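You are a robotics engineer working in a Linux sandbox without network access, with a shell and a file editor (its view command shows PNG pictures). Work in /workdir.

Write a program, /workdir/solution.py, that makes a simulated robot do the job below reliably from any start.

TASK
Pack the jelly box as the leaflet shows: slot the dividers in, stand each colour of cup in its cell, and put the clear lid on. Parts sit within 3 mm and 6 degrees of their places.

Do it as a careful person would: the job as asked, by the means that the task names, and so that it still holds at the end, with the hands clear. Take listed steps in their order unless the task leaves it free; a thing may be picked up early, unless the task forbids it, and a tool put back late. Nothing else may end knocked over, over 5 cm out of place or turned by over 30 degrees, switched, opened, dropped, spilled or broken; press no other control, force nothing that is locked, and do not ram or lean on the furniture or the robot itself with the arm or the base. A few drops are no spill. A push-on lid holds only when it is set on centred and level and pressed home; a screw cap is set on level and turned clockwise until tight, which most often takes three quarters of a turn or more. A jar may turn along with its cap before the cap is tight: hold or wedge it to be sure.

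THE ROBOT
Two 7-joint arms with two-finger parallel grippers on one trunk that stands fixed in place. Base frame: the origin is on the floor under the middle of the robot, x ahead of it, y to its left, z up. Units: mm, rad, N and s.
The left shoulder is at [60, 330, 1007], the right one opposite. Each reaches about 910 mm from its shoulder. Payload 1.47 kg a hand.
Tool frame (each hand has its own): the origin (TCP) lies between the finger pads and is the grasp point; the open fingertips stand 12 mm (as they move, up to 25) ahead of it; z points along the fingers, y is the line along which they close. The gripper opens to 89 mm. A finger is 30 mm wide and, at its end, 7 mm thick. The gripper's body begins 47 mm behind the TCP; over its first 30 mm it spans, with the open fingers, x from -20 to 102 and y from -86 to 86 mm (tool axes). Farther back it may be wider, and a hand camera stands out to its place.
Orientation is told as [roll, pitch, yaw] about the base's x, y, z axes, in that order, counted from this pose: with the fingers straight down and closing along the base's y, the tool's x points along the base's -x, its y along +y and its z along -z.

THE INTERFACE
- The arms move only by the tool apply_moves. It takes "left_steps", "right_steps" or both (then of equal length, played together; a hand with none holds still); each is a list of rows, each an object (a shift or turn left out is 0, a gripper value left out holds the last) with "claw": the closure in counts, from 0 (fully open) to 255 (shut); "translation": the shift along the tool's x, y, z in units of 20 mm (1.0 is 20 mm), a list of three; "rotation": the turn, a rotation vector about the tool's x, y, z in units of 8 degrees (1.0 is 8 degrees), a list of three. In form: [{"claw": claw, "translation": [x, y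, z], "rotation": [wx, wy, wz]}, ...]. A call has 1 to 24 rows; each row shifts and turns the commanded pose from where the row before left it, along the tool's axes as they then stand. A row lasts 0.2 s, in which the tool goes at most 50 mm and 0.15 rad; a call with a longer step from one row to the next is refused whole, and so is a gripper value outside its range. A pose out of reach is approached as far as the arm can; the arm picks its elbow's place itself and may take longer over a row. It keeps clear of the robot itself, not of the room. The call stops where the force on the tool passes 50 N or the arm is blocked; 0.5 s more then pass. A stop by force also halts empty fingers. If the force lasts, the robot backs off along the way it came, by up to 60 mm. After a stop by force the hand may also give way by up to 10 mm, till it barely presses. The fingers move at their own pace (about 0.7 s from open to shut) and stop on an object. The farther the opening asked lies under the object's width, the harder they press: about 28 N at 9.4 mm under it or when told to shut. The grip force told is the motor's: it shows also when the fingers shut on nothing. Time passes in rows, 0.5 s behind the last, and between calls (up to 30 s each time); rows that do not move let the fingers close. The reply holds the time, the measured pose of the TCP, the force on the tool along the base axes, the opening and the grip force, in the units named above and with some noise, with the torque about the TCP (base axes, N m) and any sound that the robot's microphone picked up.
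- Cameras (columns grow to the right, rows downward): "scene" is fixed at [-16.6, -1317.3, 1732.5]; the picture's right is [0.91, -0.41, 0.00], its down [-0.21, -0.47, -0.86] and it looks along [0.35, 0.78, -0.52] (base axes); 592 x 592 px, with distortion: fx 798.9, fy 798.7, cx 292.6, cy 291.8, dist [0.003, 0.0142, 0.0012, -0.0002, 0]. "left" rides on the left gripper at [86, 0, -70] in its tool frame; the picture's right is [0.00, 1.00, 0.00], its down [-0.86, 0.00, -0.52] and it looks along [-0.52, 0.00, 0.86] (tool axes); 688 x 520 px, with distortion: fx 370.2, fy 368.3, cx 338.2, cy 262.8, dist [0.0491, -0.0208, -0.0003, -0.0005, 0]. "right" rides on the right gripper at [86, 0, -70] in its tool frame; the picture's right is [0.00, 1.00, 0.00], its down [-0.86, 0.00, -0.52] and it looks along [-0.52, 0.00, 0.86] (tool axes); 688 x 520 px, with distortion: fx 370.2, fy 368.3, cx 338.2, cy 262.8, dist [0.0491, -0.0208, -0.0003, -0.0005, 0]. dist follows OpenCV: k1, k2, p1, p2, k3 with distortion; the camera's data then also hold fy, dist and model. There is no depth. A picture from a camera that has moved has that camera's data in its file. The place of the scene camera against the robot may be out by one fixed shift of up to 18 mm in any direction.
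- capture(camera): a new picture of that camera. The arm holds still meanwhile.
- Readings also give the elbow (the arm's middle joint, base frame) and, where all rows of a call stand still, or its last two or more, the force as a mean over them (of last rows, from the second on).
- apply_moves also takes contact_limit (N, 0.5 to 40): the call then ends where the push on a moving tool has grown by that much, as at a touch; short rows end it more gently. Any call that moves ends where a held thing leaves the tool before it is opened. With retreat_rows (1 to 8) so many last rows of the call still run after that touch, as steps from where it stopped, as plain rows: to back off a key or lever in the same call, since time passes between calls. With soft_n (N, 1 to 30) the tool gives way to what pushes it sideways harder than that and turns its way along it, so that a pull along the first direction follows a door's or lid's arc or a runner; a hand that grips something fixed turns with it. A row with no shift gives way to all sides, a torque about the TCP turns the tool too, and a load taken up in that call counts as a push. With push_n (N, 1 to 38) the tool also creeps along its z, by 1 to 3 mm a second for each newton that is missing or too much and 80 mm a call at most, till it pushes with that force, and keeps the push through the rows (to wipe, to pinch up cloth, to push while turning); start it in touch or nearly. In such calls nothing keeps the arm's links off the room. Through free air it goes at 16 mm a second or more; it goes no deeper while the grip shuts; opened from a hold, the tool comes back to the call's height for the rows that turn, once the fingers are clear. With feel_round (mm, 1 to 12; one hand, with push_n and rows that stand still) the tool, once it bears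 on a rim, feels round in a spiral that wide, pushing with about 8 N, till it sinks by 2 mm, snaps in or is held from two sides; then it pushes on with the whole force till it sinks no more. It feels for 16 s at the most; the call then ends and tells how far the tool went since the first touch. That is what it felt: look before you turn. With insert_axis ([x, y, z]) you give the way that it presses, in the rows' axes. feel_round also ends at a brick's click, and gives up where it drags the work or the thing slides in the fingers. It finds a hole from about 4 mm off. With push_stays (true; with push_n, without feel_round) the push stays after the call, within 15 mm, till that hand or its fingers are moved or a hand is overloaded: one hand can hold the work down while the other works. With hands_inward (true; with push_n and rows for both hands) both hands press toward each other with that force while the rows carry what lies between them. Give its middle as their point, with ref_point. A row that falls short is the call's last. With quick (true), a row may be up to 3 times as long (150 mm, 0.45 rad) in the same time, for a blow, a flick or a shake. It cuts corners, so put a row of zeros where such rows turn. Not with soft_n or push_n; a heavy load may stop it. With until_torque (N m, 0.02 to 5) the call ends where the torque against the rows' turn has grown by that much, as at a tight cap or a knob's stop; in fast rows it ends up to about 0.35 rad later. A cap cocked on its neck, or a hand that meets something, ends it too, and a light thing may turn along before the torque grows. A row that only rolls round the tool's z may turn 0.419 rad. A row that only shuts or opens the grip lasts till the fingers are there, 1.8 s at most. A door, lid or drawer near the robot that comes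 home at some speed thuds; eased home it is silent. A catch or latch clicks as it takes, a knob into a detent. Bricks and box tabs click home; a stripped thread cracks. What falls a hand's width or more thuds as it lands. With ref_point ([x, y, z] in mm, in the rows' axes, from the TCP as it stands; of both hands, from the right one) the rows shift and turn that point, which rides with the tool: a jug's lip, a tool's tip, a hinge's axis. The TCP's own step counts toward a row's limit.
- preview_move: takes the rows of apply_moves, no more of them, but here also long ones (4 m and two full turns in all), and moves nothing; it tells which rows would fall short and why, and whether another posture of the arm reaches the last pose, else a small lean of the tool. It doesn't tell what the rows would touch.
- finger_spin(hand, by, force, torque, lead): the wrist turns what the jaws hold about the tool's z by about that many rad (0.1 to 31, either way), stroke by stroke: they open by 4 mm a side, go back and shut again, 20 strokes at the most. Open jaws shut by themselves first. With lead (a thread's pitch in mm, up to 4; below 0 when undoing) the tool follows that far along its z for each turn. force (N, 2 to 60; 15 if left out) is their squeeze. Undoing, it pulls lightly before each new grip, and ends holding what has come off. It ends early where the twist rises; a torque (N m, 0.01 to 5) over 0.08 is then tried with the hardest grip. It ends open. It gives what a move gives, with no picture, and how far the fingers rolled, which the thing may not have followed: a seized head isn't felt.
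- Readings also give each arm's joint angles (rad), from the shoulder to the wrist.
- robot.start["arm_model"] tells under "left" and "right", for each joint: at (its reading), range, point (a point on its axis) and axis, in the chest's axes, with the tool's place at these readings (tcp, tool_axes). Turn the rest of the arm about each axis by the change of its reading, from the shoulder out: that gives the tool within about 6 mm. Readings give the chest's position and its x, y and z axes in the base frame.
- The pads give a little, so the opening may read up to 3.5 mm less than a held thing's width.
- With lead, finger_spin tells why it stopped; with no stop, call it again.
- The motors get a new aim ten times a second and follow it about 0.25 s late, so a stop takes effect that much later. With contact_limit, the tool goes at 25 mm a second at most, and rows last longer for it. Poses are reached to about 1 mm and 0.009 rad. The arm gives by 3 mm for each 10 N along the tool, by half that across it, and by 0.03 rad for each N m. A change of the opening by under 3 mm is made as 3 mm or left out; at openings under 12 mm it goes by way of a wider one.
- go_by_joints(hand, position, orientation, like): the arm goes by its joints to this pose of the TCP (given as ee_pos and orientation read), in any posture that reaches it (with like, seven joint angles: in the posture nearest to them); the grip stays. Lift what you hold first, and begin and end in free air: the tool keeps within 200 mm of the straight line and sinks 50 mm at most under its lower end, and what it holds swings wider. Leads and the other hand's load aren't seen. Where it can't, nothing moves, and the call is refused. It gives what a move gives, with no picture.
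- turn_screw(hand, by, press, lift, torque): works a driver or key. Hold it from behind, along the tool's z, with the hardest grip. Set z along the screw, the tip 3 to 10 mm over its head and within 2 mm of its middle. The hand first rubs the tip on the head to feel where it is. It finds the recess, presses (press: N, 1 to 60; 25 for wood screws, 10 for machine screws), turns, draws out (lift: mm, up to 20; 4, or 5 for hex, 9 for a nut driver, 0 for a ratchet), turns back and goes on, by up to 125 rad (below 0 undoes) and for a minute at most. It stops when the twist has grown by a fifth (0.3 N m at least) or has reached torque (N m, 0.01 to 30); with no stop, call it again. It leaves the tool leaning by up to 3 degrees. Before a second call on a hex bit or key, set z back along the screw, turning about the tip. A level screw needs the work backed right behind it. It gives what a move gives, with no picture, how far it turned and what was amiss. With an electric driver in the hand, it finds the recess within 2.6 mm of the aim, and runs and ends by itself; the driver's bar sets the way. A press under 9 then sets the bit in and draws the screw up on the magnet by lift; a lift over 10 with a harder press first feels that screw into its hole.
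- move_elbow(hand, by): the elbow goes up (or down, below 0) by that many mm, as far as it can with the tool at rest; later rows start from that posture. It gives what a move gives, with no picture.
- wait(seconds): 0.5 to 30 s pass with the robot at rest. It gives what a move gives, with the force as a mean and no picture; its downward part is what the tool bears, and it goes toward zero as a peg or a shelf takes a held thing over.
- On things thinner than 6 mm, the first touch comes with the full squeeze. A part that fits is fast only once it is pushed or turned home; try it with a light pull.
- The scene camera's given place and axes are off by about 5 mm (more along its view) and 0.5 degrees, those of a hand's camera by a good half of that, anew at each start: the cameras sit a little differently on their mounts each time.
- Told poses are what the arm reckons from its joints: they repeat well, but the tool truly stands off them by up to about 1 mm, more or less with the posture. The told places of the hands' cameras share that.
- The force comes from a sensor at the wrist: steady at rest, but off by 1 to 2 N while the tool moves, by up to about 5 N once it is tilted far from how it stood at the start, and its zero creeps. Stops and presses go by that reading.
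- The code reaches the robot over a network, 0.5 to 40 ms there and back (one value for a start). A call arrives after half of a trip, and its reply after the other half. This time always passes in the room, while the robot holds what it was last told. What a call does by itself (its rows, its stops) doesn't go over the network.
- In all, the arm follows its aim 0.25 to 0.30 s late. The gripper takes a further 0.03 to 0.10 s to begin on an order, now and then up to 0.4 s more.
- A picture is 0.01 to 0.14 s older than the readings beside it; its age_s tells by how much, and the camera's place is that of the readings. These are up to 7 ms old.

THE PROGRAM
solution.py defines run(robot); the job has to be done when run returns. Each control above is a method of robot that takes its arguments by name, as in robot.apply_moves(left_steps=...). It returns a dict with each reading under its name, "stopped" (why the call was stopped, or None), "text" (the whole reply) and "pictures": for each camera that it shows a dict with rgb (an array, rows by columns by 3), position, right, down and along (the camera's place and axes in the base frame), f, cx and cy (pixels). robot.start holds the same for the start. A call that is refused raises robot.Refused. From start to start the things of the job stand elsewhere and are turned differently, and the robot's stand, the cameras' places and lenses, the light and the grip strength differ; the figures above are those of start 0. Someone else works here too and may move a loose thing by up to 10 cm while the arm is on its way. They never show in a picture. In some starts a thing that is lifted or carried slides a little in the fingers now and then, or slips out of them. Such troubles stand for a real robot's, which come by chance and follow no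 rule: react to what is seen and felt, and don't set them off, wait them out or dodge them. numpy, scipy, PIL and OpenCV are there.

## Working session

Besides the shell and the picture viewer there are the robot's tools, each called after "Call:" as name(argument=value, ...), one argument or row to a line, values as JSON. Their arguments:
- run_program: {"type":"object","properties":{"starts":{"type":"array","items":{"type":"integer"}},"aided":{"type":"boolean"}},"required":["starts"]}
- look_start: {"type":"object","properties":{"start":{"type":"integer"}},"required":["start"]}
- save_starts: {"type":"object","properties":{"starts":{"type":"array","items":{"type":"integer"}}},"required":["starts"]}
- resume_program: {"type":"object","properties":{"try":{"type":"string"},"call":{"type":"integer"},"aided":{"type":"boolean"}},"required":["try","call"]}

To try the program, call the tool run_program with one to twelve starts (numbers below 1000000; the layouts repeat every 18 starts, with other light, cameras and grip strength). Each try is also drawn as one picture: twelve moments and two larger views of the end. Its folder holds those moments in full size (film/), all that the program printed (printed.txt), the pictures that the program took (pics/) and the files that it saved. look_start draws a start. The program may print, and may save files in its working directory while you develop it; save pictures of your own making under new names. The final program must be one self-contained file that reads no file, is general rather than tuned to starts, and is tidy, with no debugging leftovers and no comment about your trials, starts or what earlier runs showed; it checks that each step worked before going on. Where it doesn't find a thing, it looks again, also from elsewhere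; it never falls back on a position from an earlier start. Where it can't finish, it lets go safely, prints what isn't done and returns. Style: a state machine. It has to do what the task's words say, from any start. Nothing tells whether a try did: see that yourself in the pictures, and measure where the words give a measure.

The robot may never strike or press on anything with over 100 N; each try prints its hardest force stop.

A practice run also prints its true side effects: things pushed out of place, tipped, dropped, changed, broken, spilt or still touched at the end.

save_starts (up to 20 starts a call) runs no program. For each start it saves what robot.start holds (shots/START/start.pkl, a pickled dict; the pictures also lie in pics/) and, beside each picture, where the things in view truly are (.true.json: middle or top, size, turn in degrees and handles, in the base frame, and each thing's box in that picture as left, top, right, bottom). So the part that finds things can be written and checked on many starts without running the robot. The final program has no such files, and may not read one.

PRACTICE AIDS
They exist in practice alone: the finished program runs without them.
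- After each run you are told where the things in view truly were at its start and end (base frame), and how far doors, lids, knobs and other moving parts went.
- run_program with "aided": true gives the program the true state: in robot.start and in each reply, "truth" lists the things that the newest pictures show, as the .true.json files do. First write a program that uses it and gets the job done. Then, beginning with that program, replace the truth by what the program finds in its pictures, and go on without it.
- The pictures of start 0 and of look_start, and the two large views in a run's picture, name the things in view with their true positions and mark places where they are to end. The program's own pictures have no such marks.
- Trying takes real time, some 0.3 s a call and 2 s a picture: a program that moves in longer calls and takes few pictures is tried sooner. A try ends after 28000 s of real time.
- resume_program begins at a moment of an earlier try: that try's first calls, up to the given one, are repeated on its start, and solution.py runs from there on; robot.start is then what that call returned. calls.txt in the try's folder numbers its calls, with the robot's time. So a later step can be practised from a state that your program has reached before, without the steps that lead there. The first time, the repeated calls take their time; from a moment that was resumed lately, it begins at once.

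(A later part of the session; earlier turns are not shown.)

```bash
cd /workdir; sed -n 300,494p dev/p5_things.py; cat dev/p3_fit.py
```

```text
            if side * eye[0] < end:
                parts.append(straight((side * end, -0.6, 30), (side * end, 0.6, 30), (side, 0, 0), 6))
        return [(whiteness, joined(parts))]


class Ring:
    """The white ring on a cup's label. A grip squeezes it a little out of round."""

    inner, outer = 16.7, 18.1

    def __init__(self, middle, squeezed=False):
        self.middle, self.round = middle, ROUND * ([1.01, 0.98, 1] if squeezed else 1)

    def at(self, share):
        """Points round it, from its inner edge (0) to its outer one (1)."""
        return self.middle + self.round * (self.inner + share * (self.outer - self.inner))

    def outlines(self, eye):
        along = np.cross(UP, ROUND)
        return [(whiteness, joined([(self.at(0), along, -ROUND), (self.at(1), along, ROUND)]))]


class Cup(Thing):
    height, foot, rim, label = 46.0, 13.7, 18.5, 20.3
    span, taper = 50.0, (rim - foot) / height
    prone = np.pi / 2 - np.arctan(taper)
    blocks = [block((-16, 16), (-16, 16), (0, 46))]
    legs = ((20, 3), (5, 3), (-9, 2.5))

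    def __init__(self, pose, colour):
        super().__init__(pose)
        self.colour, self.name = colour, colour + " cup"

    def distance(self, points):
        local = carry(inverse(self.pose), points)
        return post_distance(local, self.foot + self.taper * np.clip(local[..., 2], 0, self.height), 0, self.height)

    def spins(self, pose):
        return np.radians(np.arange(0, 360, 15) if pose[2, 2] ** 2 > 0.9 else (0, 15, -15, 180, 195, 165))

    def skin(self):
        return np.vstack([ROUND[::4] * (self.foot + self.taper * z) + UP * z for z in (0, 23, 46)])

    def grips(self):
        """By the rim from above."""
        grips = []
        for lean in range(-36, 37, 12):
            aside = -np.clip(lean * 0.4, -7, 7)
            grips.append(Grip(abs(lean), UP * 44.5, 0, lean, depth_for(10.5, lean, aside), aside, 37, 47, 32, 44))
        return grips

    def other_grips(self):
        """From the side or by the foot, for cups that have fallen over. The first is the best for standing one up."""
        grips = []
        for lean, z, width, cost in ((68, 40, 37, 40), (58, 40, 37, 42), (48, 40, 37, 52), (84, 36, 37, 60),
                                     (104, 20, 35, 70), (120, 14, 33, 80), (135, 14, 33, 90), (148, 12, 32, 110),
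                                     (135, 8, 31, 115), (135, 3, 30, 135), (165, 3, 30, 140)):
            wide = width + (10 if z > 3 else 7)
            for sign in (-1, 1):
                for depth, aside, extra in ((10, 0, 0), (9, 7, 5), (9, -7, 5), (7, 0, 10)):
                    grips.append(Grip(cost + extra, UP * z, 0, sign * lean, depth, aside, width, wide, width - 5, wide - 1))
        return grips

    def refit(self, pictures, hiding):
        if self.tilt() < 0.3:
            pose, _ = best_shift(pictures, self, self.pose, grid(12, 2.0, (-8, -4, 0, 4, 8)), 3.0, hiding)
            pose, _ = best_shift(pictures, self, pose, grid(2.5, 0.8, (-2, 0, 2)), 1.5, hiding)
            return fit_outline(pictures, self, pose, (2, 2, 2, 0, 0, 0), (3, 2), hiding)
        pose, _ = best_shift(pictures, self, self.pose, grid(12, 2.0), 4.0, hiding)
        fit = fit_outline(pictures, self, pose, (4, 4, 4, 12, 4 if abs(self.tilt() - self.prone) < 0.1 else 12, 0),
                          (12, 8, 5, 3), hiding)
        axis = fit.pose[:3, 2]
        fit.pose[:3, :3] = turn(UP * np.arctan2(axis[1], axis[0])) @ turn([0, np.arccos(axis[2]), 0])
        return fit

    def refit_held(self, picture):
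        """Between the pads it can slide in their plane and swing. The label's white ring tells by how much."""
        top = self.pose @ frame(UP * self.height)
        sight = carry(inverse(top), picture.eye[:3, 3]) * [1, 0, 1]
        sight /= np.linalg.norm(sight)
        if sight[2] < 0.3:
            return Fit(self.pose, [0], [0])
        across, along = np.reshape(np.meshgrid(np.arange(-14, 14.1, 0.5), np.arange(-12, 13, 2)), (2, -1, 1))
        slides, ring, found = across * np.cross([0, 1, 0], sight) + along * sight, Ring(np.zeros(3), True), []
        for swing in np.radians(np.arange(-25, 25.1, 2.5)):
            axes = turn([0, swing, 0])
            circles = [carry(top, ring.at(share) @ axes.T + slides[:, None]) for share in (-0.5, 0.5, 1.5)]
            inside, on, outside = [whiteness(picture.colours(picture.project(circle))) for circle in circles]
            scores = np.tanh((on - np.maximum(inside, outside)) / 0.2).mean(1)
            found.append((scores.max(), top @ frame(slides[scores.argmax()], axes)))
        fit = fit_outline([picture], ring, max(found, key=lambda pair: pair[0])[1], (2, 1, 2, 0, 3, 0), (2, 2))
        # Its distance and its swing show only roughly, and as a rule it slides straight down.
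        seen = inverse(top) @ fit.pose
        slide, swing = seen[:3, 3] - np.clip(seen[0, 3] / sight[0], -4, 4) * sight, turn_vector(seen[:3, :3])
        swung = np.linalg.norm(swing) > 0.07 and sight[2] < 0.95
        fit.pose = top @ frame(slide, turn(swing * swung)) @ frame(-UP * self.height)
        return fit

    def body_cue(self, colours):
        return likeness(colours, self.colour)

    def label_cue(self, colours):
        return 0.5 * likeness(colours, self.colour) + np.log(colours.max(-1) + 12)

    def outlines(self, eye):
        """From above the label and its white ring. The glossy body shows well only from the side."""
        along, top = np.cross(UP, ROUND), UP * self.height
        distance = np.linalg.norm(eye - top)
        steepness, outlines = (eye[2] - self.height) / distance, []
        if steepness > 0.45:
            outlines.append((self.label_cue, (ROUND * self.label + top, along, ROUND)))
            if distance < 260:
                outlines += Ring(top).outlines(eye)
        if steepness < (0.7 if distance < 260 else 0.45):
            outlines.append((self.body_cue, self.silhouette(eye)))
        return outlines

    def fillings(self, pictures):
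        """For each colour of cup, how much of it the pictures show on the cup's side or on its label."""
        outward = np.tile(ROUND[::2], (3, 1))
        heights = np.repeat([[8], [18], [28]], len(outward) // 3, axis=0)
        side = outward * (self.foot + self.taper * heights) + UP * heights
        label = outward * heights / 2 + UP * self.height
        shares = []
        for points, normals in ((side, outward), (label, UP)):
            points, colours = carry(self.pose, points), [np.zeros((8, 3))]
            for picture in pictures:
                sight, pixels = picture.eye[:3, 3] - points, picture.project(points)
                facing = np.sum(sight @ self.pose[:3, :3] * normals, 1) > 0.45 * np.linalg.norm(sight, axis=1)
                colours.append(picture.colours(pixels[facing & picture.shows(pixels)]))
            shares.append([likeness(np.vstack(colours), colour).mean() for colour in COLOURS])
        return dict(zip(COLOURS, np.max(shares, axis=0)))

    def silhouette(self, eye):
        facing = self.foot + self.taper * eye[2]
        side_seen, parts = ROUND @ eye > facing, []
        for radius, z, out in ((self.foot, 0, -1), (self.rim, self.height, 1)):
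            edge = ROUND[side_seen != (out * (eye[2] - z) > 0)]
            parts.append((edge * radius + UP * z, np.cross(UP, edge), edge + UP * out))
        if abs(facing) < 0.9 * np.hypot(eye[0], eye[1]):
            for sign in (-1, 1):
                out = turn(UP * (np.arctan2(eye[1], eye[0]) + sign * np.arccos(facing / np.hypot(eye[0], eye[1]))))[:, 0]
                parts.append(straight(out * (self.foot + 0.4) + UP * 4, out * (self.rim - 0.4) + UP * 42, out, 16))
        points, tangents, outward = joined(parts)
        aside = np.cross(points - eye, tangents)
        return points, tangents, aside * (np.sign(np.sum(aside * outward, 1)) / np.linalg.norm(aside, axis=1))[:, None]

    @classmethod
    def lying(cls, x, y, level, heading, tilt=prone):
        """The pose of a cup that rests on a level, with its middle over (x, y) and its top tilted toward the heading."""
        rise = cls.height / 2 * np.cos(tilt)
        middle = level + max(cls.foot * np.sin(tilt) + rise, cls.rim * np.sin(tilt) - rise)
        return frame((x, y, middle), turn(UP * heading) @ turn([0, tilt, 0])) @ frame(-UP * cls.height / 2)


class RoughCup(Cup):
    """Without the label's thin ring, which misleads from more than a few pixels off."""

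    def outlines(self, eye):
        label = (self.label_cue, (ROUND * self.label + UP * self.height, np.cross(UP, ROUND), ROUND))
        return [(self.body_cue, self.silhouette(eye))] + [label] * int(eye[2] - self.height > 0.3 * np.linalg.norm(eye))


class Lid(Thing):
    name, height, bow, dodge, overhang = "lid", 55.0, 20.0, 1.5, 35.0
    blocks = [block((-108, 108), (-57, 57), (0, 55))]
    ribbons = ([block((-108.5, 108.5), (-5.6, 5.6), (55, 55.4)), block((-5.6, 5.6), (-57.3, 57.3), (55, 55.4))]
               + [block((side * 108.1, side * 108.5), (-5.6, 5.6), (3, 55)) for side in (-1, 1)]
               + [block((-5.6, 5.6), (side * 56.9, side * 57.3), (3, 55)) for side in (-1, 1)])
    knot = [block((-bow, bow), (-bow, bow), (55, 78))]

    def distance(self, points):
        return np.minimum(super().distance(points), post_distance(carry(inverse(self.pose), points), self.bow, 55, 78))

    def covers(self):
        return placed(self.pose, self.ribbons + self.knot)

    def grips(self):
        """By the bow."""
        return [Grip(abs(lean) + 8 * (yaw % 90 > 0), UP * 66, np.radians(yaw), lean, depth_for(7, lean), 0, 40, 56, 29, 54)
                for lean in range(-30, 31, 10) for yaw in range(0, 180, 15)]

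    def refit(self, pictures, hiding):
        return fit_outline(pictures, self, self.pose, (6, 6, 3, 3, 3, 4), (12, 8, 4, 3), hiding)

    def refit_held(self, picture):
        return fit_outline([picture], self, self.pose, (3, 3, 3, 4, 4, 5), (16, 10, 5, 3))

    def cue(self, colours):
        return np.log((colours[..., 0] + 12) / (colours[..., 1] + 12))

    def outlines(self, eye):
        points, tangents, outward = block_outline(self.ribbons, eye)
        free = ~behind(self.knot, eye, points + 3 * outward, True)
        return [(self.cue, (points[free], tangents[free], outward[free]))]


# ---------------------------------------------------------------- fitting outlines to pictures

def block(x, y, z, pose=None):
    """A solid block from its three spans: (pose of its middle, half sizes)."""
    spans = np.array([x, y, z], float)
    return (np.eye(4) if pose is None else pose) @ frame(spans.mean(1)), np.abs(spans[:, 1] - spans[:, 0]) / 2


def placed(pose, blocks):
    return [(pose @ middle, half) for middle, half in blocks]


def behind(blocks, eye, points, through=False):
    """Which points are hidden from the eye by a block (through: or have one behind them)."""
    hit = np.zeros(len(points), bool)
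    for middle, half in blocks:
        back = inverse(middle)
        start = carry(back, eye)
        way = carry(back, points) - start
        way[np.abs(way) < 1e-9] = 1e-9
        one, two = (-half - start) / way, (half - start) / way
        enter, leave = np.minimum(one, two).max(1), np.maximum(one, two).min(1)
        hit |= (enter < leave) & (leave > 0) & (through | (enter < 0.995))
    return hit


def block_outline(blocks, eye, spacing=4.0):
    """Points, tangents and outward directions along the common silhouette of some blocks."""
    points, tangents, outward = [], [], []
    for middle, half in blocks:
        local = carry(inverse(middle), eye)
        for along in range(3):
            i, j = (along + 1) % 3, (along + 2) % 3
            count = max(2, int(2 * half[along] / spacing))
            for si, sj in ((1, 1), (1, -1), (-1, 1), (-1, -1)):
                if (si * local[i] > half[i]) == (sj * local[j] > half[j]):
                    continue
                edge, out = np.zeros((count, 3)), np.zeros(3)
                edge[:, along] = ((np.arange(count) + 0.5) / count * 2 - 1) * half[along]
                edge[:, i], edge[:, j], out[i], out[j] = si * half[i], sj * half[j], si, sj
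                points.append(carry(middle, edge))
                tangents.append(np.tile(middle[:3, along], (count, 1)))
                outward.append(np.tile(middle[:3, :3] @ out, (count, 1)))
    points, tangents, outward = np.vstack(points), np.vstack(tangents), np.vstack(outward)
    aside = np.cross(points - eye, tangents)
    aside *= (np.sign(np.sum(aside * outward, 1)) / (np.linalg.norm(aside, axis=1) + 1e-9))[:, None]
    free = ~behind(blocks, eye, points + 0.1 * aside, True) & ~behind(blocks, eye, points + 1.5 * aside, True)
    return points[free], tangents[free], aside[free]


def outline_in(picture, thing, pose, hiding, border):
    """The parts of a thing's outline that a picture shows: cue, points (own frame), pixels and their normals."""
    eye = picture.eye[:3, 3]
    covers = list(hiding) + placed(picture.tool, finger_blocks(picture.opening, border))
    for cue, (points, tangents, outward) in thing.outlines(carry(inverse(pose), eye)):
        pixels, ahead, outside = [picture.project(carry(pose, points + 0.2 * way)) for way in (0, tangents, outward)]
        normals = (ahead - pixels)[:, ::-1] * [1, -1]
        normals *= (np.sign(np.sum(normals * (outside - pixels), 1)) / (np.linalg.norm(normals, axis=1) + 1e-9))[:, None]
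        seen = picture.within(pixels, 5) & ~behind(covers, eye, carry(pose, points))
        if seen.any():
            yield cue, points[seen], pixels[seen], normals[seen]


def best_shift(pictures, thing, pose, shifts, width, hiding=()):
    """Tries shifts of a pose. Gives the one with the most contrast along the outline, and that from 0 to 1."""
    total, count = np.zeros(len(shifts)), 0
    for picture in pictures:
        for cue, points, _, normals in outline_in(picture, thing, pose, hiding, 2.0):
            pixels = picture.project(carry(pose, points) + shifts[:, None])
            contrast = cue(picture.colours(pixels - width * normals)) - cue(picture.colours(pixels + width * normals))
            total += np.clip(contrast / 0.25, -0.5, 1).sum(1)
            count += len(points)
    return shifted(pose, shifts[total.argmax()]), total.max() / max(count, 30)


def grid(reach, step, heights=(0,)):
    steps = np.arange(-int(reach / step), int(reach / step) + 1) * step
    return np.stack(np.meshgrid(steps, steps, heights), -1).reshape(-1, 3).astype(float)


def find_edges(picture, pixels, normals, cue, reach):
    """Looks along each normal for the fall of the cue. Gives the edges' pixels, and which were found."""
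    def profile(offsets):
        return picture.colours(pixels[:, None] + normals[:, None] * offsets[..., None])

    steps = np.arange(-reach - 1.5, reach + 1.6, 0.5)
    values = cue(profile(np.tile(steps, (len(pixels), 1))))
    fall = values[:, :-6] - values[:, 6:]
    best = (fall * (1 - 0.4 * (steps[3:-3] / reach) ** 2)).argmax(1)
    found = fall[np.arange(len(best)), best] > 0.1
    offset = steps[3:-3][best]
    for _ in range(2):
        colours = profile(offset[:, None] + np.linspace(-2, 2, 9))
        step = colours[:, 0] - colours[:, -1]
        share = np.einsum("nkc,nc->nk", colours - colours[:, -1:], step) / (np.sum(step * step, 1)[:, None] + 1e-6)
        offset = offset + np.clip((share.sum(1) - 4.5) / 2, -1, 1)
    return pixels + normals * offset[:, None], found


class Fit:
    """A fitted pose; for each picture, how many outline points are in view and how many lie on an edge."""

    def __init__(self, pose, seen, hits):
        self.pose, self.seen, self.hits = pose, np.array(seen), np.array(hits)
        self.share = self.hits.sum() / max(self.seen.sum(), 20)

    def in_all(self):
        """Whether every picture bears it out."""
        return np.all(self.hits >= 0.27 * self.seen)


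def match_edges(picture, thing, pose, reach, hiding):
    """Outline points of a thing with the edges found for them, and how many were looked for."""
    matches, count = [(np.zeros((0, 3)), np.zeros((0, 2)), np.zeros((0, 2)))], 0
    for cue, points, pixels, normals in outline_in(picture, thing, pose, hiding, 1.0 + reach / 4):
        edges, found = find_edges(picture, pixels, normals, cue, reach)
        matches.append((points[found], edges[found], normals[found]))
        count += len(points)
    return [np.vstack(part) for part in zip(*matches)], count


def fit_outline(pictures, thing, pose, slack, reaches, hiding=(), mount_slack=np.zeros(6), starts=None):
    """Moves a pose till the thing's outline lies on the pictures' edges.

    slack: how far each of the six freedoms may plausibly be off (mm, degrees; 0 holds it).
    reaches: how far to look for the edges in each round (pixels).
    mount_slack: the slack of the camera's mount, which is corrected along with the pose.
    starts: for each picture, the pose near which the first round looks for the edges.
    A last freedom takes up how much wider or narrower than they are things look."""
    slack = np.r_[slack, mount_slack, 0.5].astype(float)
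    slack[[3, 4, 5, 9, 10, 11]] *= np.pi / 180
    free, state = np.flatnonzero(slack), np.zeros(13)
    mounts = [picture.camera.mount for picture in pictures]

    def misses(values):
        now, tweak = pose @ twist(values), twist(values[6:])
        return [np.sum((picture.project(carry(now, points), picture.tool @ mount @ tweak) - pixels) * normals, 1)
                + values[12] for picture, mount, (points, pixels, normals) in zip(pictures, mounts, matches)]

    for reach in reaches:
        near, starts = starts or [pose @ twist(state)] * len(pictures), None
        matches, counts = zip(*[match_edges(picture, thing, at, reach, hiding) for picture, at in zip(pictures, near)])
        miss = np.concatenate(misses(state))
        if len(miss) < 8:
            break
        slopes = np.stack([np.concatenate(misses(state + 1e-3 * slack * (np.arange(13) == k))) - miss for k in free], 1) * 1e3
        change = np.zeros(len(free))
        for scale in np.geomspace(reach / 2, max(reach / 8, 0.4), 6):
            weights = 1 / (1 + ((miss + slopes @ change) / scale) ** 2) ** 2 / (3 * scale) ** 2
            normal = slopes.T @ (slopes * weights[:, None]) + np.eye(len(free))
            change = -np.linalg.solve(normal, slopes.T @ (weights * miss) + state[free] / slack[free])
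        state[free] += change * slack[free]
        for picture, mount in zip(pictures, mounts):
            picture.camera.mount = mount @ twist(state[6:])
    result = Fit(pose @ twist(state), counts, [np.sum(np.abs(miss) < 1.3) for miss in misses(state)])
    result.state = state; result.matches = matches; result.miss = misses(state)  # DEV
    return result


# ---------------------------------------------------------------- the hand's shape

def tip_reach(opening):
    """How far the fingertips stand ahead of the TCP: they swing forward as they close."""
    return np.sqrt(55.0 ** 2 - (opening / 2 - 9.0) ** 2) - 30.0


def finger_blocks(opening, grow=0.0):
    tip, inner = tip_reach(opening), opening / 2
    blocks = []
    for side in (-1, 1):
        blocks.append(block((-15 - grow, 15 + grow), (side * (inner - grow), side * (inner + 7 + grow)),
                            (tip - 40, tip + grow)))
        blocks.append(block((-11 - grow, 11 + grow), (side * (inner - grow), side * (inner + 14 + grow)),
                            (tip - 52, tip - 7 + grow)))
        blocks.append(block((-19 - grow, 19 + grow), (side * min(inner, 10), side * (max(inner, 25) + 30 + grow)),
                            (-70, tip - 44 + grow)))
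    return blocks
```

```bash
cd /workdir; cat tmp/n10.py; echo ------; cat tmp/n9.py; echo ------; cat dev/load.py; sed -n 75,101p dev/p6_find.py; ls; ls tries 2>/dev/null | tail -30
```

```text
exec(open('/workdir/dev/load.py').read())
R=rawrun('022_start122')[2:]; m,g,bp=pickle.load(open('tmp/c122.pkl','rb')); C={'left':Camera(m)}; C['left'].gains=g
tiles=[]
for i,col in [(k,'orange') for k in (160,161,167,168,174,175,181,182,195,196)]+[(221,'green'),(222,'green')]:
    p=rawpic(R[i],C,36.4); z=p.tool[:3,2]; lean=np.degrees(np.arcsin(p.tool[2,0]))
    if i in (160,167,174,181,195,221):
        grip=min(Cup(np.eye(4),col).grips(),key=lambda g:abs(np.degrees(np.arcsin(g.pose[2,0]))-lean)); load=inverse(grip.pose)
    cup=Cup(p.tool@load,col); f=cup.refit_held(p); d=inverse(cup.pose@frame(UP*46))@f.pose@frame(UP*46)
    sight=carry(inverse(cup.pose@frame(UP*46)),p.eye[:3,3]); 
    print(i,f'lean {lean:.1f}',f.hits,f.seen,'top moved',d[:3,3],'swing',np.degrees(turn_vector(d[:3,:3])),'sight',(sight/np.linalg.norm(sight)).round(2).tolist())
    o=p.project(carry(f.pose,Ring(UP*46,True).at(.5))); o0=p.project(carry(p.tool@inverse(grip.pose),Ring(UP*46,True).at(.5)))
    a=draw(p,[(o,(255,0,0)),(o0,(0,0,0))],2,(240,240,440,440),1); cv2.putText(a,str(i),(5,20),0,.7,(0,0,255),2); tiles.append(a)
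    if f.share>.3: load=inverse(p.tool)@f.pose
sheet(tiles,4)
------
exec(open('/workdir/dev/load.py').read())
R=rawrun('022_start122')[2:]; C={h:Camera(NOMINAL.copy()) for h in('left','right')}
box=Box(flat(682,110,769,np.radians(16)))
try:
    box.pose=calibrate([rawpic(r,C) for r in R[24:31]],box,10)
except Setback as e: print(e)
box=Box(flat(728,86,769,np.radians(16)))
for k,s in ((53,10),(53,0),(60,0)):
    box.pose[2,3]=769; box.pose=calibrate([rawpic(r,C) for r in R[k:k+7]],box,s)
print('\n'.join(LOG['lines'])); pickle.dump((C['left'].mount,C['left'].gains,box.pose),open('tmp/c122.pkl','wb'))
places=Box.places(); tiles=[]
def things_of(ix): return [make(places[i][0],box.pose@places[i][1]) for i in ix]
for i in list(range(160,200))+[202,203,204,205,221,222,223,224]:
    p=rawpic(R[i],C,37 if i in(202,203,221,222) else 44); hid=[k for t in things_of((0,1,2,3,4,5,6,7,8,9)) for k in t.covers()]
    f=box.refit([p],hid); d=inverse(box.pose)@f.pose; s=f"{i} box {f.hits}/{f.seen} {d[:2,3]} {np.degrees(yaw_of(d)):.1f}"
    c=things_of([9])[0]; g=c.refit([p],[]); s+=f" cup9 {g.hits}/{g.seen} {(inverse(c.pose)@g.pose)[:3,3]}"
    print(s, 'tcp',carry(inverse(box.pose),p.tool[:3,3]))
for idx,cups in (((234,235,236),(4,5,6,7,8,9)),((268,269,270),(4,5,6,8,9))):
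    P=[rawpic(R[i],C,22) for i in idx]
    hid=box.covers()+[k for t in things_of((0,1,2)+cups) for k in t.covers()]
    d=Divider(box.pose@places[3][1],'short divider'); d.find_twist(P[:2],hid); print('twist',np.degrees(yaw_of(d.pose)))
    for n in (2,3):
        f=d.refit(P[:n],hid); d.pose=f.pose; print(n,f.hits,f.seen,f.pose[:3,3],np.degrees(yaw_of(f.pose)),np.degrees(d.tilt()))
    for p in P:
        o=np.vstack([px for _,_,px,_ in outline_in(p,d,d.pose,hid,2)]); c=o.mean(0).astype(int)
        tiles.append(draw(p,[(o,(0,0,255))],2,(max(c[0]-130,0),max(c[1]-110,0),c[0]+130,c[1]+110),1))
sheet(tiles,3,'/workdir/tmp/m2.png')
------
import glob as _g
for _f in sorted(_g.glob('/workdir/dev/p[0-9]*.py'))+['/workdir/dev/exp_util.py','/workdir/dev/trace.py']: exec(compile(open(_f).read(),_f,'exec'))
def meanpose(M): return frame(np.mean([m[:3,3] for m in M],0),Rotation.from_matrix([m[:3,:3] for m in M]).mean().as_matrix())
def draw(p,sets,scale=1.5,crop=None,gamma=0.75):
    im=(255*(p.rgb[...,::-1]/255.)**gamma).astype(np.uint8); o=np.zeros(2)
    if crop: im=im[crop[1]:crop[3],crop[0]:crop[2]];o=np.array(crop[:2])
    im=cv2.resize(im,None,fx=scale,fy=scale,interpolation=cv2.INTER_CUBIC)
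    for P,c in sets:
        P=np.asarray(P); uv=p.project(P) if P.shape[-1]==3 else P
        for u in (uv-o+.5)*scale-.5:
            if abs(u).max()<1e4: cv2.circle(im,(int(round(u[0])),int(round(u[1]))),1 if scale>=1.5 else 0,c,-1)
    return im
def sheet(tiles,cols,name='/workdir/tmp/m.png'):
    h=max(t.shape[0] for t in tiles);w=max(t.shape[1] for t in tiles);W=np.zeros((h*((len(tiles)+cols-1)//cols),w*cols,3),np.uint8)
    for k,t in enumerate(tiles): W[k//cols*h:k//cols*h+t.shape[0],k%cols*w:k%cols*w+t.shape[1]]=t
    cv2.imwrite(name,W)
NOMINAL=frame((86,0,-70),np.array([[0,1,0],[-0.856,0,-0.517],[-0.517,0,0.856]]).T)
NOMINAL[:3,:3]=Rotation.from_matrix(NOMINAL[:3,:3]).as_matrix()
def loadrun(run):
    L=pickle.load(open(f'/workdir/runs/{run}/log.pkl','rb'))
    M={h:meanpose([inverse(l['told'])@Picture.told_pose(l['pic']) for l in L if l['hand']==h]) for h in set(l['hand'] for l in L)-{'scene'}}
    C={h:Camera(M[h]) for h in M}
    for l in L:
        if l['hand']!='scene': l['P']=Picture(l['pic'],C[l['hand']],l['told'],l['opening'])
    return L
def truth_of(s):
    import json
    seen={}
    for c in ('scene','left','right'):
        for t in json.load(open(f'/workdir/shots/{s%18}/pics/000_{c}.true.json'))['things']: seen[(t['name'],tuple(t['centre']))]=t
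    return list(seen.values())
VERBOSE=True

def getrun(run):
    d=sorted(_g.glob(f'/workdir/runs/{run}'))[-1]; G=pickle.load(open(d+'/log.pkl','rb')); C={}
    for h,(m,g) in G['cams'].items(): C[h]=Camera(m); C[h].gains=g
    class Pics:
        def __getitem__(s,i):
            if isinstance(i,slice): return [s[k] for k in range(*i.indices(len(G['pics'])))]
            p=G['pics'][i]; return Picture({**p['data'],'rgb':np.ascontiguousarray(cv2.imdecode(p['data']['jpg'],1)[...,::-1])},C[p['side']],p['tool'],p['opening'])
    G['P']=Pics(); return G
def make(name,pose):
    return Cup(pose,name.split()[0]) if 'cup' in name else Divider(pose,name) if 'divider' in name else {'lid':Lid,'box':Box}[name](pose)
def oldsets():
    for s,d in pickle.load(open('/workdir/tmp/sets.pkl','rb')).items():
        C={}
        for h,(m,g) in d['cams'].items(): C[h]=Camera(m); C[h].gains=g
        yield s,[Picture(p,C[h],t,o) for p,h,t,o in d['pics']],Board(d['board']),Box(d['box'])
def truepose(G,i,thing):
    n=thing.name.replace(' cup',' jelly cup'); c=[t for t in G['pics'][i]['truth'] if n in t['name']]
    return min(c,key=lambda t:np.linalg.norm(thing.middle()-t['centre'])) if c else None
def marks(p,thing,pose=None):
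    o=[px for _,_,px,_ in outline_in(p,thing,thing.pose if pose is None else pose,(),1)]
    return np.vstack(o) if o else np.zeros((0,2))
class FakeRobot:
    def __init__(s,G):
        s.start=dict(G['start']); s.start['pictures']={h:[p['data'] for p in G['pics'] if p['side']==h][0] for h in('left','right')}
def room_of(G,k=-1):
    """The room as it was known at the k-th world event."""
    w=[e for e in G['events'] if e['kind']=='world'][k]; R=FakeRobot(G); arms=[Arm(R,'right'),Arm(R,'left')]
    for a in arms: a.camera.mount,a.camera.gains=G['cams'][a.side]; a.joints=a.linkage.solve(a.parking)[0][0]; a.pose=a.parking
    room=Room(arms,w['box'][2,3]-9); room.box=Box(w['box']); room.board=Board(w['board']); room.things=[make(*t) for t in w['things']]
    P=G['P'][w['n']-24:w['n']] if k not in(0,) and w['n']>40 else G['P'][0:24]
    room.holder=find_holder(P,room.board,room.box)
    room.map_clutter(agreed_points([DepthMap(a,b) for a,b in zip(P[::2],P[1::2])]))
    return room,arms,P
def rawrun(run):
    """Pictures of a run without log.pkl: list of (number, side, data)."""
    import json
    out=[]
    for f in sorted(_g.glob(f'/workdir/runs/{run}/pics/*.json'),key=lambda f:int(f.split('/')[-1].split('_')[0])):
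        n,side=f.split('/')[-1][:-5].split('_')[:2]
        if side in('left','right'): out.append((int(n),side,{**json.load(open(f)),'file':f[:-4]+'png'}))
    return out
def rawpic(item,C,opening=0):
    n,side,d=item
    return Picture({**d,'rgb':np.ascontiguousarray(cv2.imread(d['file'])[...,::-1])},C[side],Picture.told_pose(d)@inverse(NOMINAL),opening)
def rawsetup(run):
    R=rawrun(run)[2:]; C={h:Camera(NOMINAL.copy()) for h in('left','right')}
    P=[rawpic(r,C) for r in R[:24]]
    box=Box(find_box(P,769).pose)
    for k in (24,31):
        box.pose=calibrate([rawpic(r,C) for r in R[k:k+7]],box,0)
    return R,C,P,box
def find_box(pictures, level, area=WORK_AREA, hiding=()):
    """The box's walls: a dark, cool loop between warm colours. Gives the fit."""
    view = TopView(pictures, level + 22, area)
    walls = view.mean(lambda colours: ramp(blueness(colours), -0.15, 0) * ramp(colours.min(-1), 180, 140), 0.5)
    _, x, y, yaw = view.matches(walls, [(1, loop(103, 52)), (-0.6, loop(123, 72)), (-0.6, loop(83, 32))])[0]
    box = Box(flat(x, y, level, yaw))
    return fit_outline(pictures, box, box.pose, (10, 10, 0, 0, 0, 4), (14, 8, 5, 3), hiding)


def calibrate(pictures, box, level_slack):
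    """Corrects a camera's mount and colour cast from pictures of the box from all sides. Gives the box's pose."""
    camera, around = pictures[0].camera, box.pose[:2, 3] + [[-160], [160]]
    starts = [find_box([picture], box.pose[2, 3], around).pose for picture in pictures]
    starts = [start @ flat(0, 0, 0, np.pi * (start[:3, 0] @ box.pose[:3, 0] < 0)) for start in starts]
    mount = camera.mount
    fit = fit_outline(pictures, box, box.pose, (15, 15, level_slack, 0, 0, 3), (12, 12, 8, 4, 3),
                      mount_slack=(4, 4, 4, 1, 1, 1), starts=starts)
    say('cal', fit.pose[:3, 3], (fit.hits / fit.seen.clip(1)).round(2), fit.state[6:9])  # DEV
    if fit.share < 0.7 or np.any(fit.hits < 0.4 * fit.seen):
        camera.mount = mount
        raise Setback("the pictures of the box don't agree")
    beside = [picture.project(carry(fit.pose, loop(135, 85))) for picture in pictures]
    colours = np.vstack([picture.colours(pixels[picture.shows(pixels)]) for picture, pixels in zip(pictures, beside)])
    camera.gains = camera.gains * (BOARD_TINT / np.median(colours / colours[:, 1:2].clip(1), axis=0)).astype(np.float32)
    return fit.pose


dev
pics
runs
shots
solution.py
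start0
tmp
```

```bash
cd /workdir; cat dev/p7_arm.py; cat dev/p2_picture.py
```

```text
# ---------------------------------------------------------------- driving an arm

class Arm:
    def __init__(self, robot, side):
        start = robot.start
        self.robot, self.side = robot, side
        self.linkage = Linkage(start["arm_model"][side], frame(start["chest position"], np.array(start["chest axes"]).T))
        self.outward = np.sign(self.linkage.shoulder[1])
        self.parking = frame((300, 520 * self.outward, 1080), pointing(np.radians(75) * self.outward))
        self.grip, self.load, self.load_pose = None, None, None
        self.parked, self.asked = False, 0.0
        self._read(start)
        self.camera = Camera(inverse(self.pose) @ Picture.told_pose(start["pictures"][side]))

    def _read(self, reply):
        def own(name):
            return np.array(reply[f"{self.side}_{name}"], float)

        self.pose = frame(own("ee_pos"), Rotation.from_euler("xyz", own("orientation")).as_matrix() @ TOOL_DOWN)
        self.joints, self.wrench = own("joint angles"), np.r_[own("ft_force"), 1000 * own("wrist_torque")]
        self.opening, self.squeeze = float(own("opening")), float(own("finger_force"))
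        self.stopped = reply.get("stopped")
        self.reply = reply; trace('read', self)  # DEV
        if self.load is not None and not self.holds():
            raise Setback(f"the {self.load.name} has slipped out of the fingers")

    def _rows(self, rows, **limits):
        self._read(self.robot.apply_moves(**{self.side + "_steps": rows}, **limits))

    def glide(self, goal, pace=20.0, **limits):
        """Goes straight to a pose, pace mm a row. Tells whether it got through without a stop."""
        way, spin = goal[:3, 3] - self.pose[:3, 3], turn_vector(self.pose[:3, :3].T @ goal[:3, :3])
        count = int(max(np.linalg.norm(way) / pace, np.linalg.norm(spin) / 0.08)) + 1
        rows = [{"translation": (way @ self.pose[:3, :3] @ turn(spin * k / count) / count / 20).tolist(),
                 "rotation": (np.degrees(spin) / count / 8).tolist()} for k in range(count)]
        for first in range(0, count, 24):
            self._rows(rows[first:first + 24], **limits)
            if self.stopped:
                return False
        return True

    def weigh(self):
        """The force (N) and the torque (N mm) on the tool at rest."""
        self._rows([{}] * 3)
        return self.wrench

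    def lower(self, goal, force, free):
        """Goes down toward a pose. Gives what the tool bears more than in free air where it is held up, or else None.

        A long thing that catches at its far end swings in the fingers under little force, so the torque counts too."""
        def burden():
            return max(self.wrench[2] - free[2], np.hypot(*(self.wrench - free)[3:5]) / 130) / force

        for _ in range(5):
            if self.glide(goal, 2.0 if force < 8 else 3.0, contact_limit=force) and burden() <= 0.6:
                return None
            for _ in range(4):
                self.rise(-0.7)
                self.weigh()
                if burden() > 0.6:
                    return self.wrench - free
            if self.pose[2, 3] < goal[2, 3] + 1:
                return None
        return self.wrench - free

    def rise(self, height, pace=15.0):
        return self.glide(shifted(self.pose, UP * height), pace)

    def swing(self, joints):
        """Goes to a posture by the joints."""
        pose = self.linkage.forward(joints)[0][0]
        self.parked = False
        self._read(self.robot.go_by_joints(
            hand=self.side, position=pose[:3, 3].tolist(), like=joints.tolist(),
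            orientation=Rotation.from_matrix(pose[:3, :3] @ TOOL_DOWN).as_euler("xyz").tolist()))
        if self.stopped:
            raise Setback(f"the {self.side} arm was stopped: {self.stopped}")

    def set_opening(self, width):
        self.asked = width
        self._rows([{"claw": int(np.clip(round((88.9 - width) / 0.35), 0, 255))}])

    def look(self):
        self._rows([{}])
        data = self.robot.capture(camera=self.side)
        trace('look', self, data)  # DEV
        return Picture(data["pictures"][self.side], self.camera, self.pose, self.opening)

    def holds(self):
        """Whether something of the grip's width keeps the fingers from shutting as far as they were asked to."""
        return max(self.asked + 1.3, self.grip.width - 6) < self.opening < self.grip.width + 4 and self.asked < self.grip.width

    def carried(self):
        """The held thing, at the place where it is now."""
        self.load.pose = self.pose @ self.load_pose
        return self.load


# ---------------------------------------------------------------- room to move

HAND_BODY = [block((-30, 30), (-50, 50), (-100, -55)), block((-39, 39), (-50, 50), (-180, -100)),
             block((-60, -38), (-30, 30), (-128, -85)), block((70, 107), (-22, 22), (-108, -58)),
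             block((35, 75), (-22, 22), (-135, -95)), block((-45, 45), (-45, 45), (-250, -180))]
AMPLE = 15.0


def hand_skin(opening):
    """Points on the hand, and the room that each must keep."""
    fingers = finger_blocks(opening)
    parts = [(block_skin(fingers[0::3], 7.6), 1.5), (block_skin(fingers[1::3], 11.5), 1.5),
             (block_skin(fingers[2::3], 20), 5.0), (block_skin(HAND_BODY, 25), 9.0)]
    return np.vstack([points for points, _ in parts]), np.concatenate([np.full(len(points), room) for points, room in parts])


class Clutter:
    """Distances from whatever the depth maps show, other than the things of the job."""

    STEP = 4.0

    def __init__(self, points, level, known):
        """known: which points lie over ground where all things are known by their shapes."""
        points[known & (points[:, 2] < level + 110), 2] = level
        points = points[points[:, 2] > level - 40]
        self.corner = np.r_[WORK_AREA[0], level - 12]
        shape = np.r_[(WORK_AREA[1] + [100, 0] - WORK_AREA[0]) / self.STEP, 110].astype(int)
        cells = np.round((points[:, :2] - self.corner[:2]) / self.STEP).astype(int)
        inside = np.all((cells >= 0) & (cells < shape[:2]), axis=1)
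        heights = np.full(shape[:2], -np.inf)
        np.maximum.at(heights, tuple(cells[inside].T), points[inside, 2])
        away, nearest = ndimage.distance_transform_edt(np.isinf(heights), return_indices=True)
        self.heights = ndimage.median_filter(np.where(away * self.STEP < 80, heights[tuple(nearest)], level), 3)
        tops = np.where(self.heights > level + 11, self.heights - 4, -np.inf)
        free = self.corner[2] + self.STEP * np.arange(shape[2]) > tops[..., None]
        self.field = np.float32(self.STEP) * (self.depth_in(free) - self.depth_in(~free) + ~free)

    @staticmethod
    def depth_in(region):
        """How many cells deep each cell lies in a region; reckoned slice by slice, to spare memory."""
        nearest = ndimage.distance_transform_edt(region, return_distances=False, return_indices=True)
        depth, cells = np.zeros(region.shape, np.float32), np.indices(region.shape[1:])
        for x in range(len(region)):
            depth[x] = np.sqrt((nearest[0, x] - x) ** 2 + np.sum((nearest[1:, x] - cells) ** 2, axis=0))
        return depth

    def distance(self, points):
        return ndimage.map_coordinates(self.field, ((points - self.corner) / self.STEP).T, order=1, mode="nearest")


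class Room:
    """What is known of the table. Till it has been seen, all below `floor` counts as taken.

    The depth maps make the clutter look fatter than it is; where a thing is hemmed in, `leeway` mm are taken off."""

    def __init__(self, arms, floor):
        self.floor, self.clutter, self.leeway = floor, None, 0
        self.board, self.holder, self.box, self.things = None, None, None, []
        self.arms = arms

    def solids(self):
        return [thing for thing in (self.board, self.holder, self.box, *self.things) if thing is not None]

    def map_clutter(self, points):
        known = self.box.holds(points) if self.board is None else self.board.inset(points) > -5
        for thing in (self.box, *self.things):
            near = thing.near(points, 14)
            known[near] |= thing.distance(points[near]) < 14
        self.clutter = Clutter(points, self.box.pose[2, 3], known)

    def covers(self, *ignored):
        return [cover for thing in self.solids() if thing is not self.board and thing not in ignored for cover in thing.covers()]

    def distance(self, points, ignored=()):
        """From each point to the nearest obstacle; exact up to 80 mm."""
        spots = points.reshape(-1, 3)
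        nearest = spots[:, 2] - self.floor
        if self.clutter is not None:
            nearest = np.minimum(nearest, self.clutter.distance(spots) + self.leeway)
        low = np.flatnonzero(spots[:, 2] < self.floor + 180)
        for thing in self.solids():
            if thing not in ignored:
                near = low[thing.near(spots[low], 80)]
                nearest[near] = np.minimum(nearest[near], thing.distance(spots[near]))
        return nearest.reshape(points.shape[:-1])

    def hand_room(self, arm, poses, opening, ignored=(), load=None):
        """For each tool pose, the room to spare round the hand and round the points of its load."""
        points, keep = hand_skin(opening)
        if load is not None:
            points, keep = np.vstack([points, load]), np.r_[keep, np.full(len(load), 3.0)]
        points = np.einsum("nij,kj->nki", poses[:, :3, :3], points) + poses[:, None, :3, 3]
        spare = (self.distance(points, ignored) - keep).min(1)
        for each in self.arms:
            spare = np.minimum(spare, post_distance(points - each.linkage.shoulder, 130, -1000, 120).min(1))
            if each is not arm:
                spare = np.minimum(spare, post_distance(points - each.parking[:3, 3], 140, -50, 500).min(1))
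                if each.load is not None and each.load not in ignored:
                    hand = placed(each.pose, HAND_BODY + finger_blocks(each.opening))
                    spare = np.minimum(spare, (block_distance(hand, points) - keep).min(1))
        return np.minimum(spare, AMPLE)

    def arm_room(self, arm, joints):
        """The same for the forearm in each posture."""
        links = arm.linkage.forward(joints)[1][:, 3:]
        points = np.concatenate([links[:, :-1] + share * np.diff(links, axis=1) for share in (0.25, 0.5, 0.75, 1)], 1)
        return np.minimum(self.distance(points, (self.board,)).min(1) - 65, AMPLE)


# ---------------------------------------------------------------- pictures

class Camera:
    """What is known of a hand's camera: its pose on the hand and the gains that undo its colour cast."""

    def __init__(self, mount):
        self.mount, self.gains = mount, np.ones(3, np.float32)


class Picture:
    """One picture of a hand's camera, with the hand's pose and opening at that moment."""

    def __init__(self, data, camera, tool, opening):
        self.rgb = np.asarray(data["rgb"])[..., :3]
        self.focal = np.array([data["f"], data.get("fy", data["f"])], float)
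        self.centre = np.array([data["cx"], data["cy"]], float)
        self.dist = np.array(data.get("dist", np.zeros(5)), float)
        self.size = np.array(self.rgb.shape[1::-1])
        self.camera, self.tool, self.opening = camera, tool, opening
        self.smooth = cv2.GaussianBlur(self.rgb.astype(np.float32), (0, 0), 0.7)
        self.fingers = self.mask(placed(tool, finger_blocks(opening, 5.0)))

    @staticmethod
    def told_pose(data):
        axes = np.array([data["right"], data["down"], data["along"]], float).T
        return frame(data["position"], Rotation.from_matrix(axes).as_matrix())

    @property
    def eye(self):
        return self.tool @ self.camera.mount

    def project(self, points, eye=None):
        """Pixels of points; those behind or far beside the camera land off the picture."""
        local = carry(inverse(self.eye if eye is None else eye), points)
        depth = np.maximum(local[..., 2], 1e-3)
        x, y = np.clip(local[..., 0] / depth, -1.5, 1.5), np.clip(local[..., 1] / depth, -1.5, 1.5)
        k1, k2, p1, p2, k3 = self.dist
        r = x * x + y * y
        gain = 1 + r * (k1 + r * (k2 + r * k3))
        u = x * gain + 2 * p1 * x * y + p2 * (r + 2 * x * x)
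        v = y * gain + p1 * (r + 2 * y * y) + 2 * p2 * x * y
        pixels = np.stack([u, v], -1) * self.focal + self.centre
        pixels[local[..., 2] < 5] = -1e4
        return pixels

    def matrix(self):
        return np.array([[self.focal[0], 0, self.centre[0]], [0, self.focal[1], self.centre[1]], [0, 0, 1]])

    def within(self, pixels, border=2):
        return np.all((pixels >= border) & (pixels <= self.size - 1 - border), axis=-1)

    def shows(self, pixels):
        """Which pixels lie in the picture and beside the fingers."""
        columns, rows = np.clip(pixels, 0, self.size - 1).astype(int).T
        return self.within(pixels) & (self.fingers[rows, columns] == 0)

    def colours(self, pixels):
        """Balanced colours at pixels (an array of any shape that ends in 2)."""
        spots = np.asarray(pixels, np.float32).reshape(-1, 2)
        padded = np.zeros((len(spots) // 512 * 512 + 512, 2), np.float32)
        padded[:len(spots)] = spots
        values = cv2.remap(self.smooth, padded.reshape(-1, 512, 2), None, cv2.INTER_LINEAR,
                           borderMode=cv2.BORDER_REPLICATE)
        return values.reshape(-1, 3)[:len(spots)].reshape(pixels.shape[:-1] + (3,)) * self.camera.gains

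    def mask(self, blocks):
        """The pixels that some blocks take up."""
        mask = np.zeros(self.rgb.shape[:2], np.uint8)
        for middle, half in blocks:
            cv2.fillConvexPoly(mask, cv2.convexHull(self.project(carry(middle, CORNERS * half)).astype(np.int32)), 1)
        return mask


# ---------------------------------------------------------------- colours

BOARD_TINT = np.array([1.17, 1.0, 0.79])
# hue, its spread and its drift in glare (degrees), and the saturations between which the likeness rises from 0 to 1
HUES = {"red": (-3, 12, 0, 0.2, 0.45), "orange": (27, 9, 10, 0.45, 0.65), "green": (122, 35, 0, 0.1, 0.3),
        "purple": (277, 22, 10, 0.1, 0.3), "brown": (33, 14, 0, 0.12, 0.22)}


def ramp(values, zero, one):
    return np.clip((values - zero) / (one - zero), 0, 1)


def likeness(colours, name):
    """How much colours are like a named one, from 0 to 1. Near the top of the camera's range they wash out."""
    red, green, blue = np.moveaxis(colours, -1, 0)
    across, along = (green - blue) * 0.866, red - (green + blue) / 2
    brightest = colours.max(-1)
    glare = ramp(brightest, 220, 245)
    saturation = np.hypot(across, along) / (brightest + 10) * (1 + 0.6 * glare)
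    hue, spread, drift, pale, full = HUES[name]
    off = wrap(np.degrees(np.arctan2(across, along)) - hue, 360)
    off = np.abs(off - np.clip(off, 0, drift * glare))
    return ramp(off, 1.7 * spread, spread) * ramp(saturation, pale, full)


def blueness(colours):
    """It stays the same in light and shade."""
    return np.clip(np.log((colours[..., 2] + 12) / (colours[..., 0] + 12)), -0.4, 0.5)


def whiteness(colours):
    return np.log(colours.min(-1) + 12)


def white_lines(image):
    """Where an image of whiteness has thin bright lines, from 0 to 1."""
    return ramp(cv2.morphologyEx(image, cv2.MORPH_TOPHAT, np.ones((7, 7))), 0.05, 0.3)


def pallor(colours):
    """How much colours are like the dividers' warm white, in light or shade, from 0 to 1."""
    return ramp((colours.min(-1) + 12) / (colours.max(-1) + 12), 0.7, 0.82) * ramp(blueness(colours), 0.03, -0.05)
```

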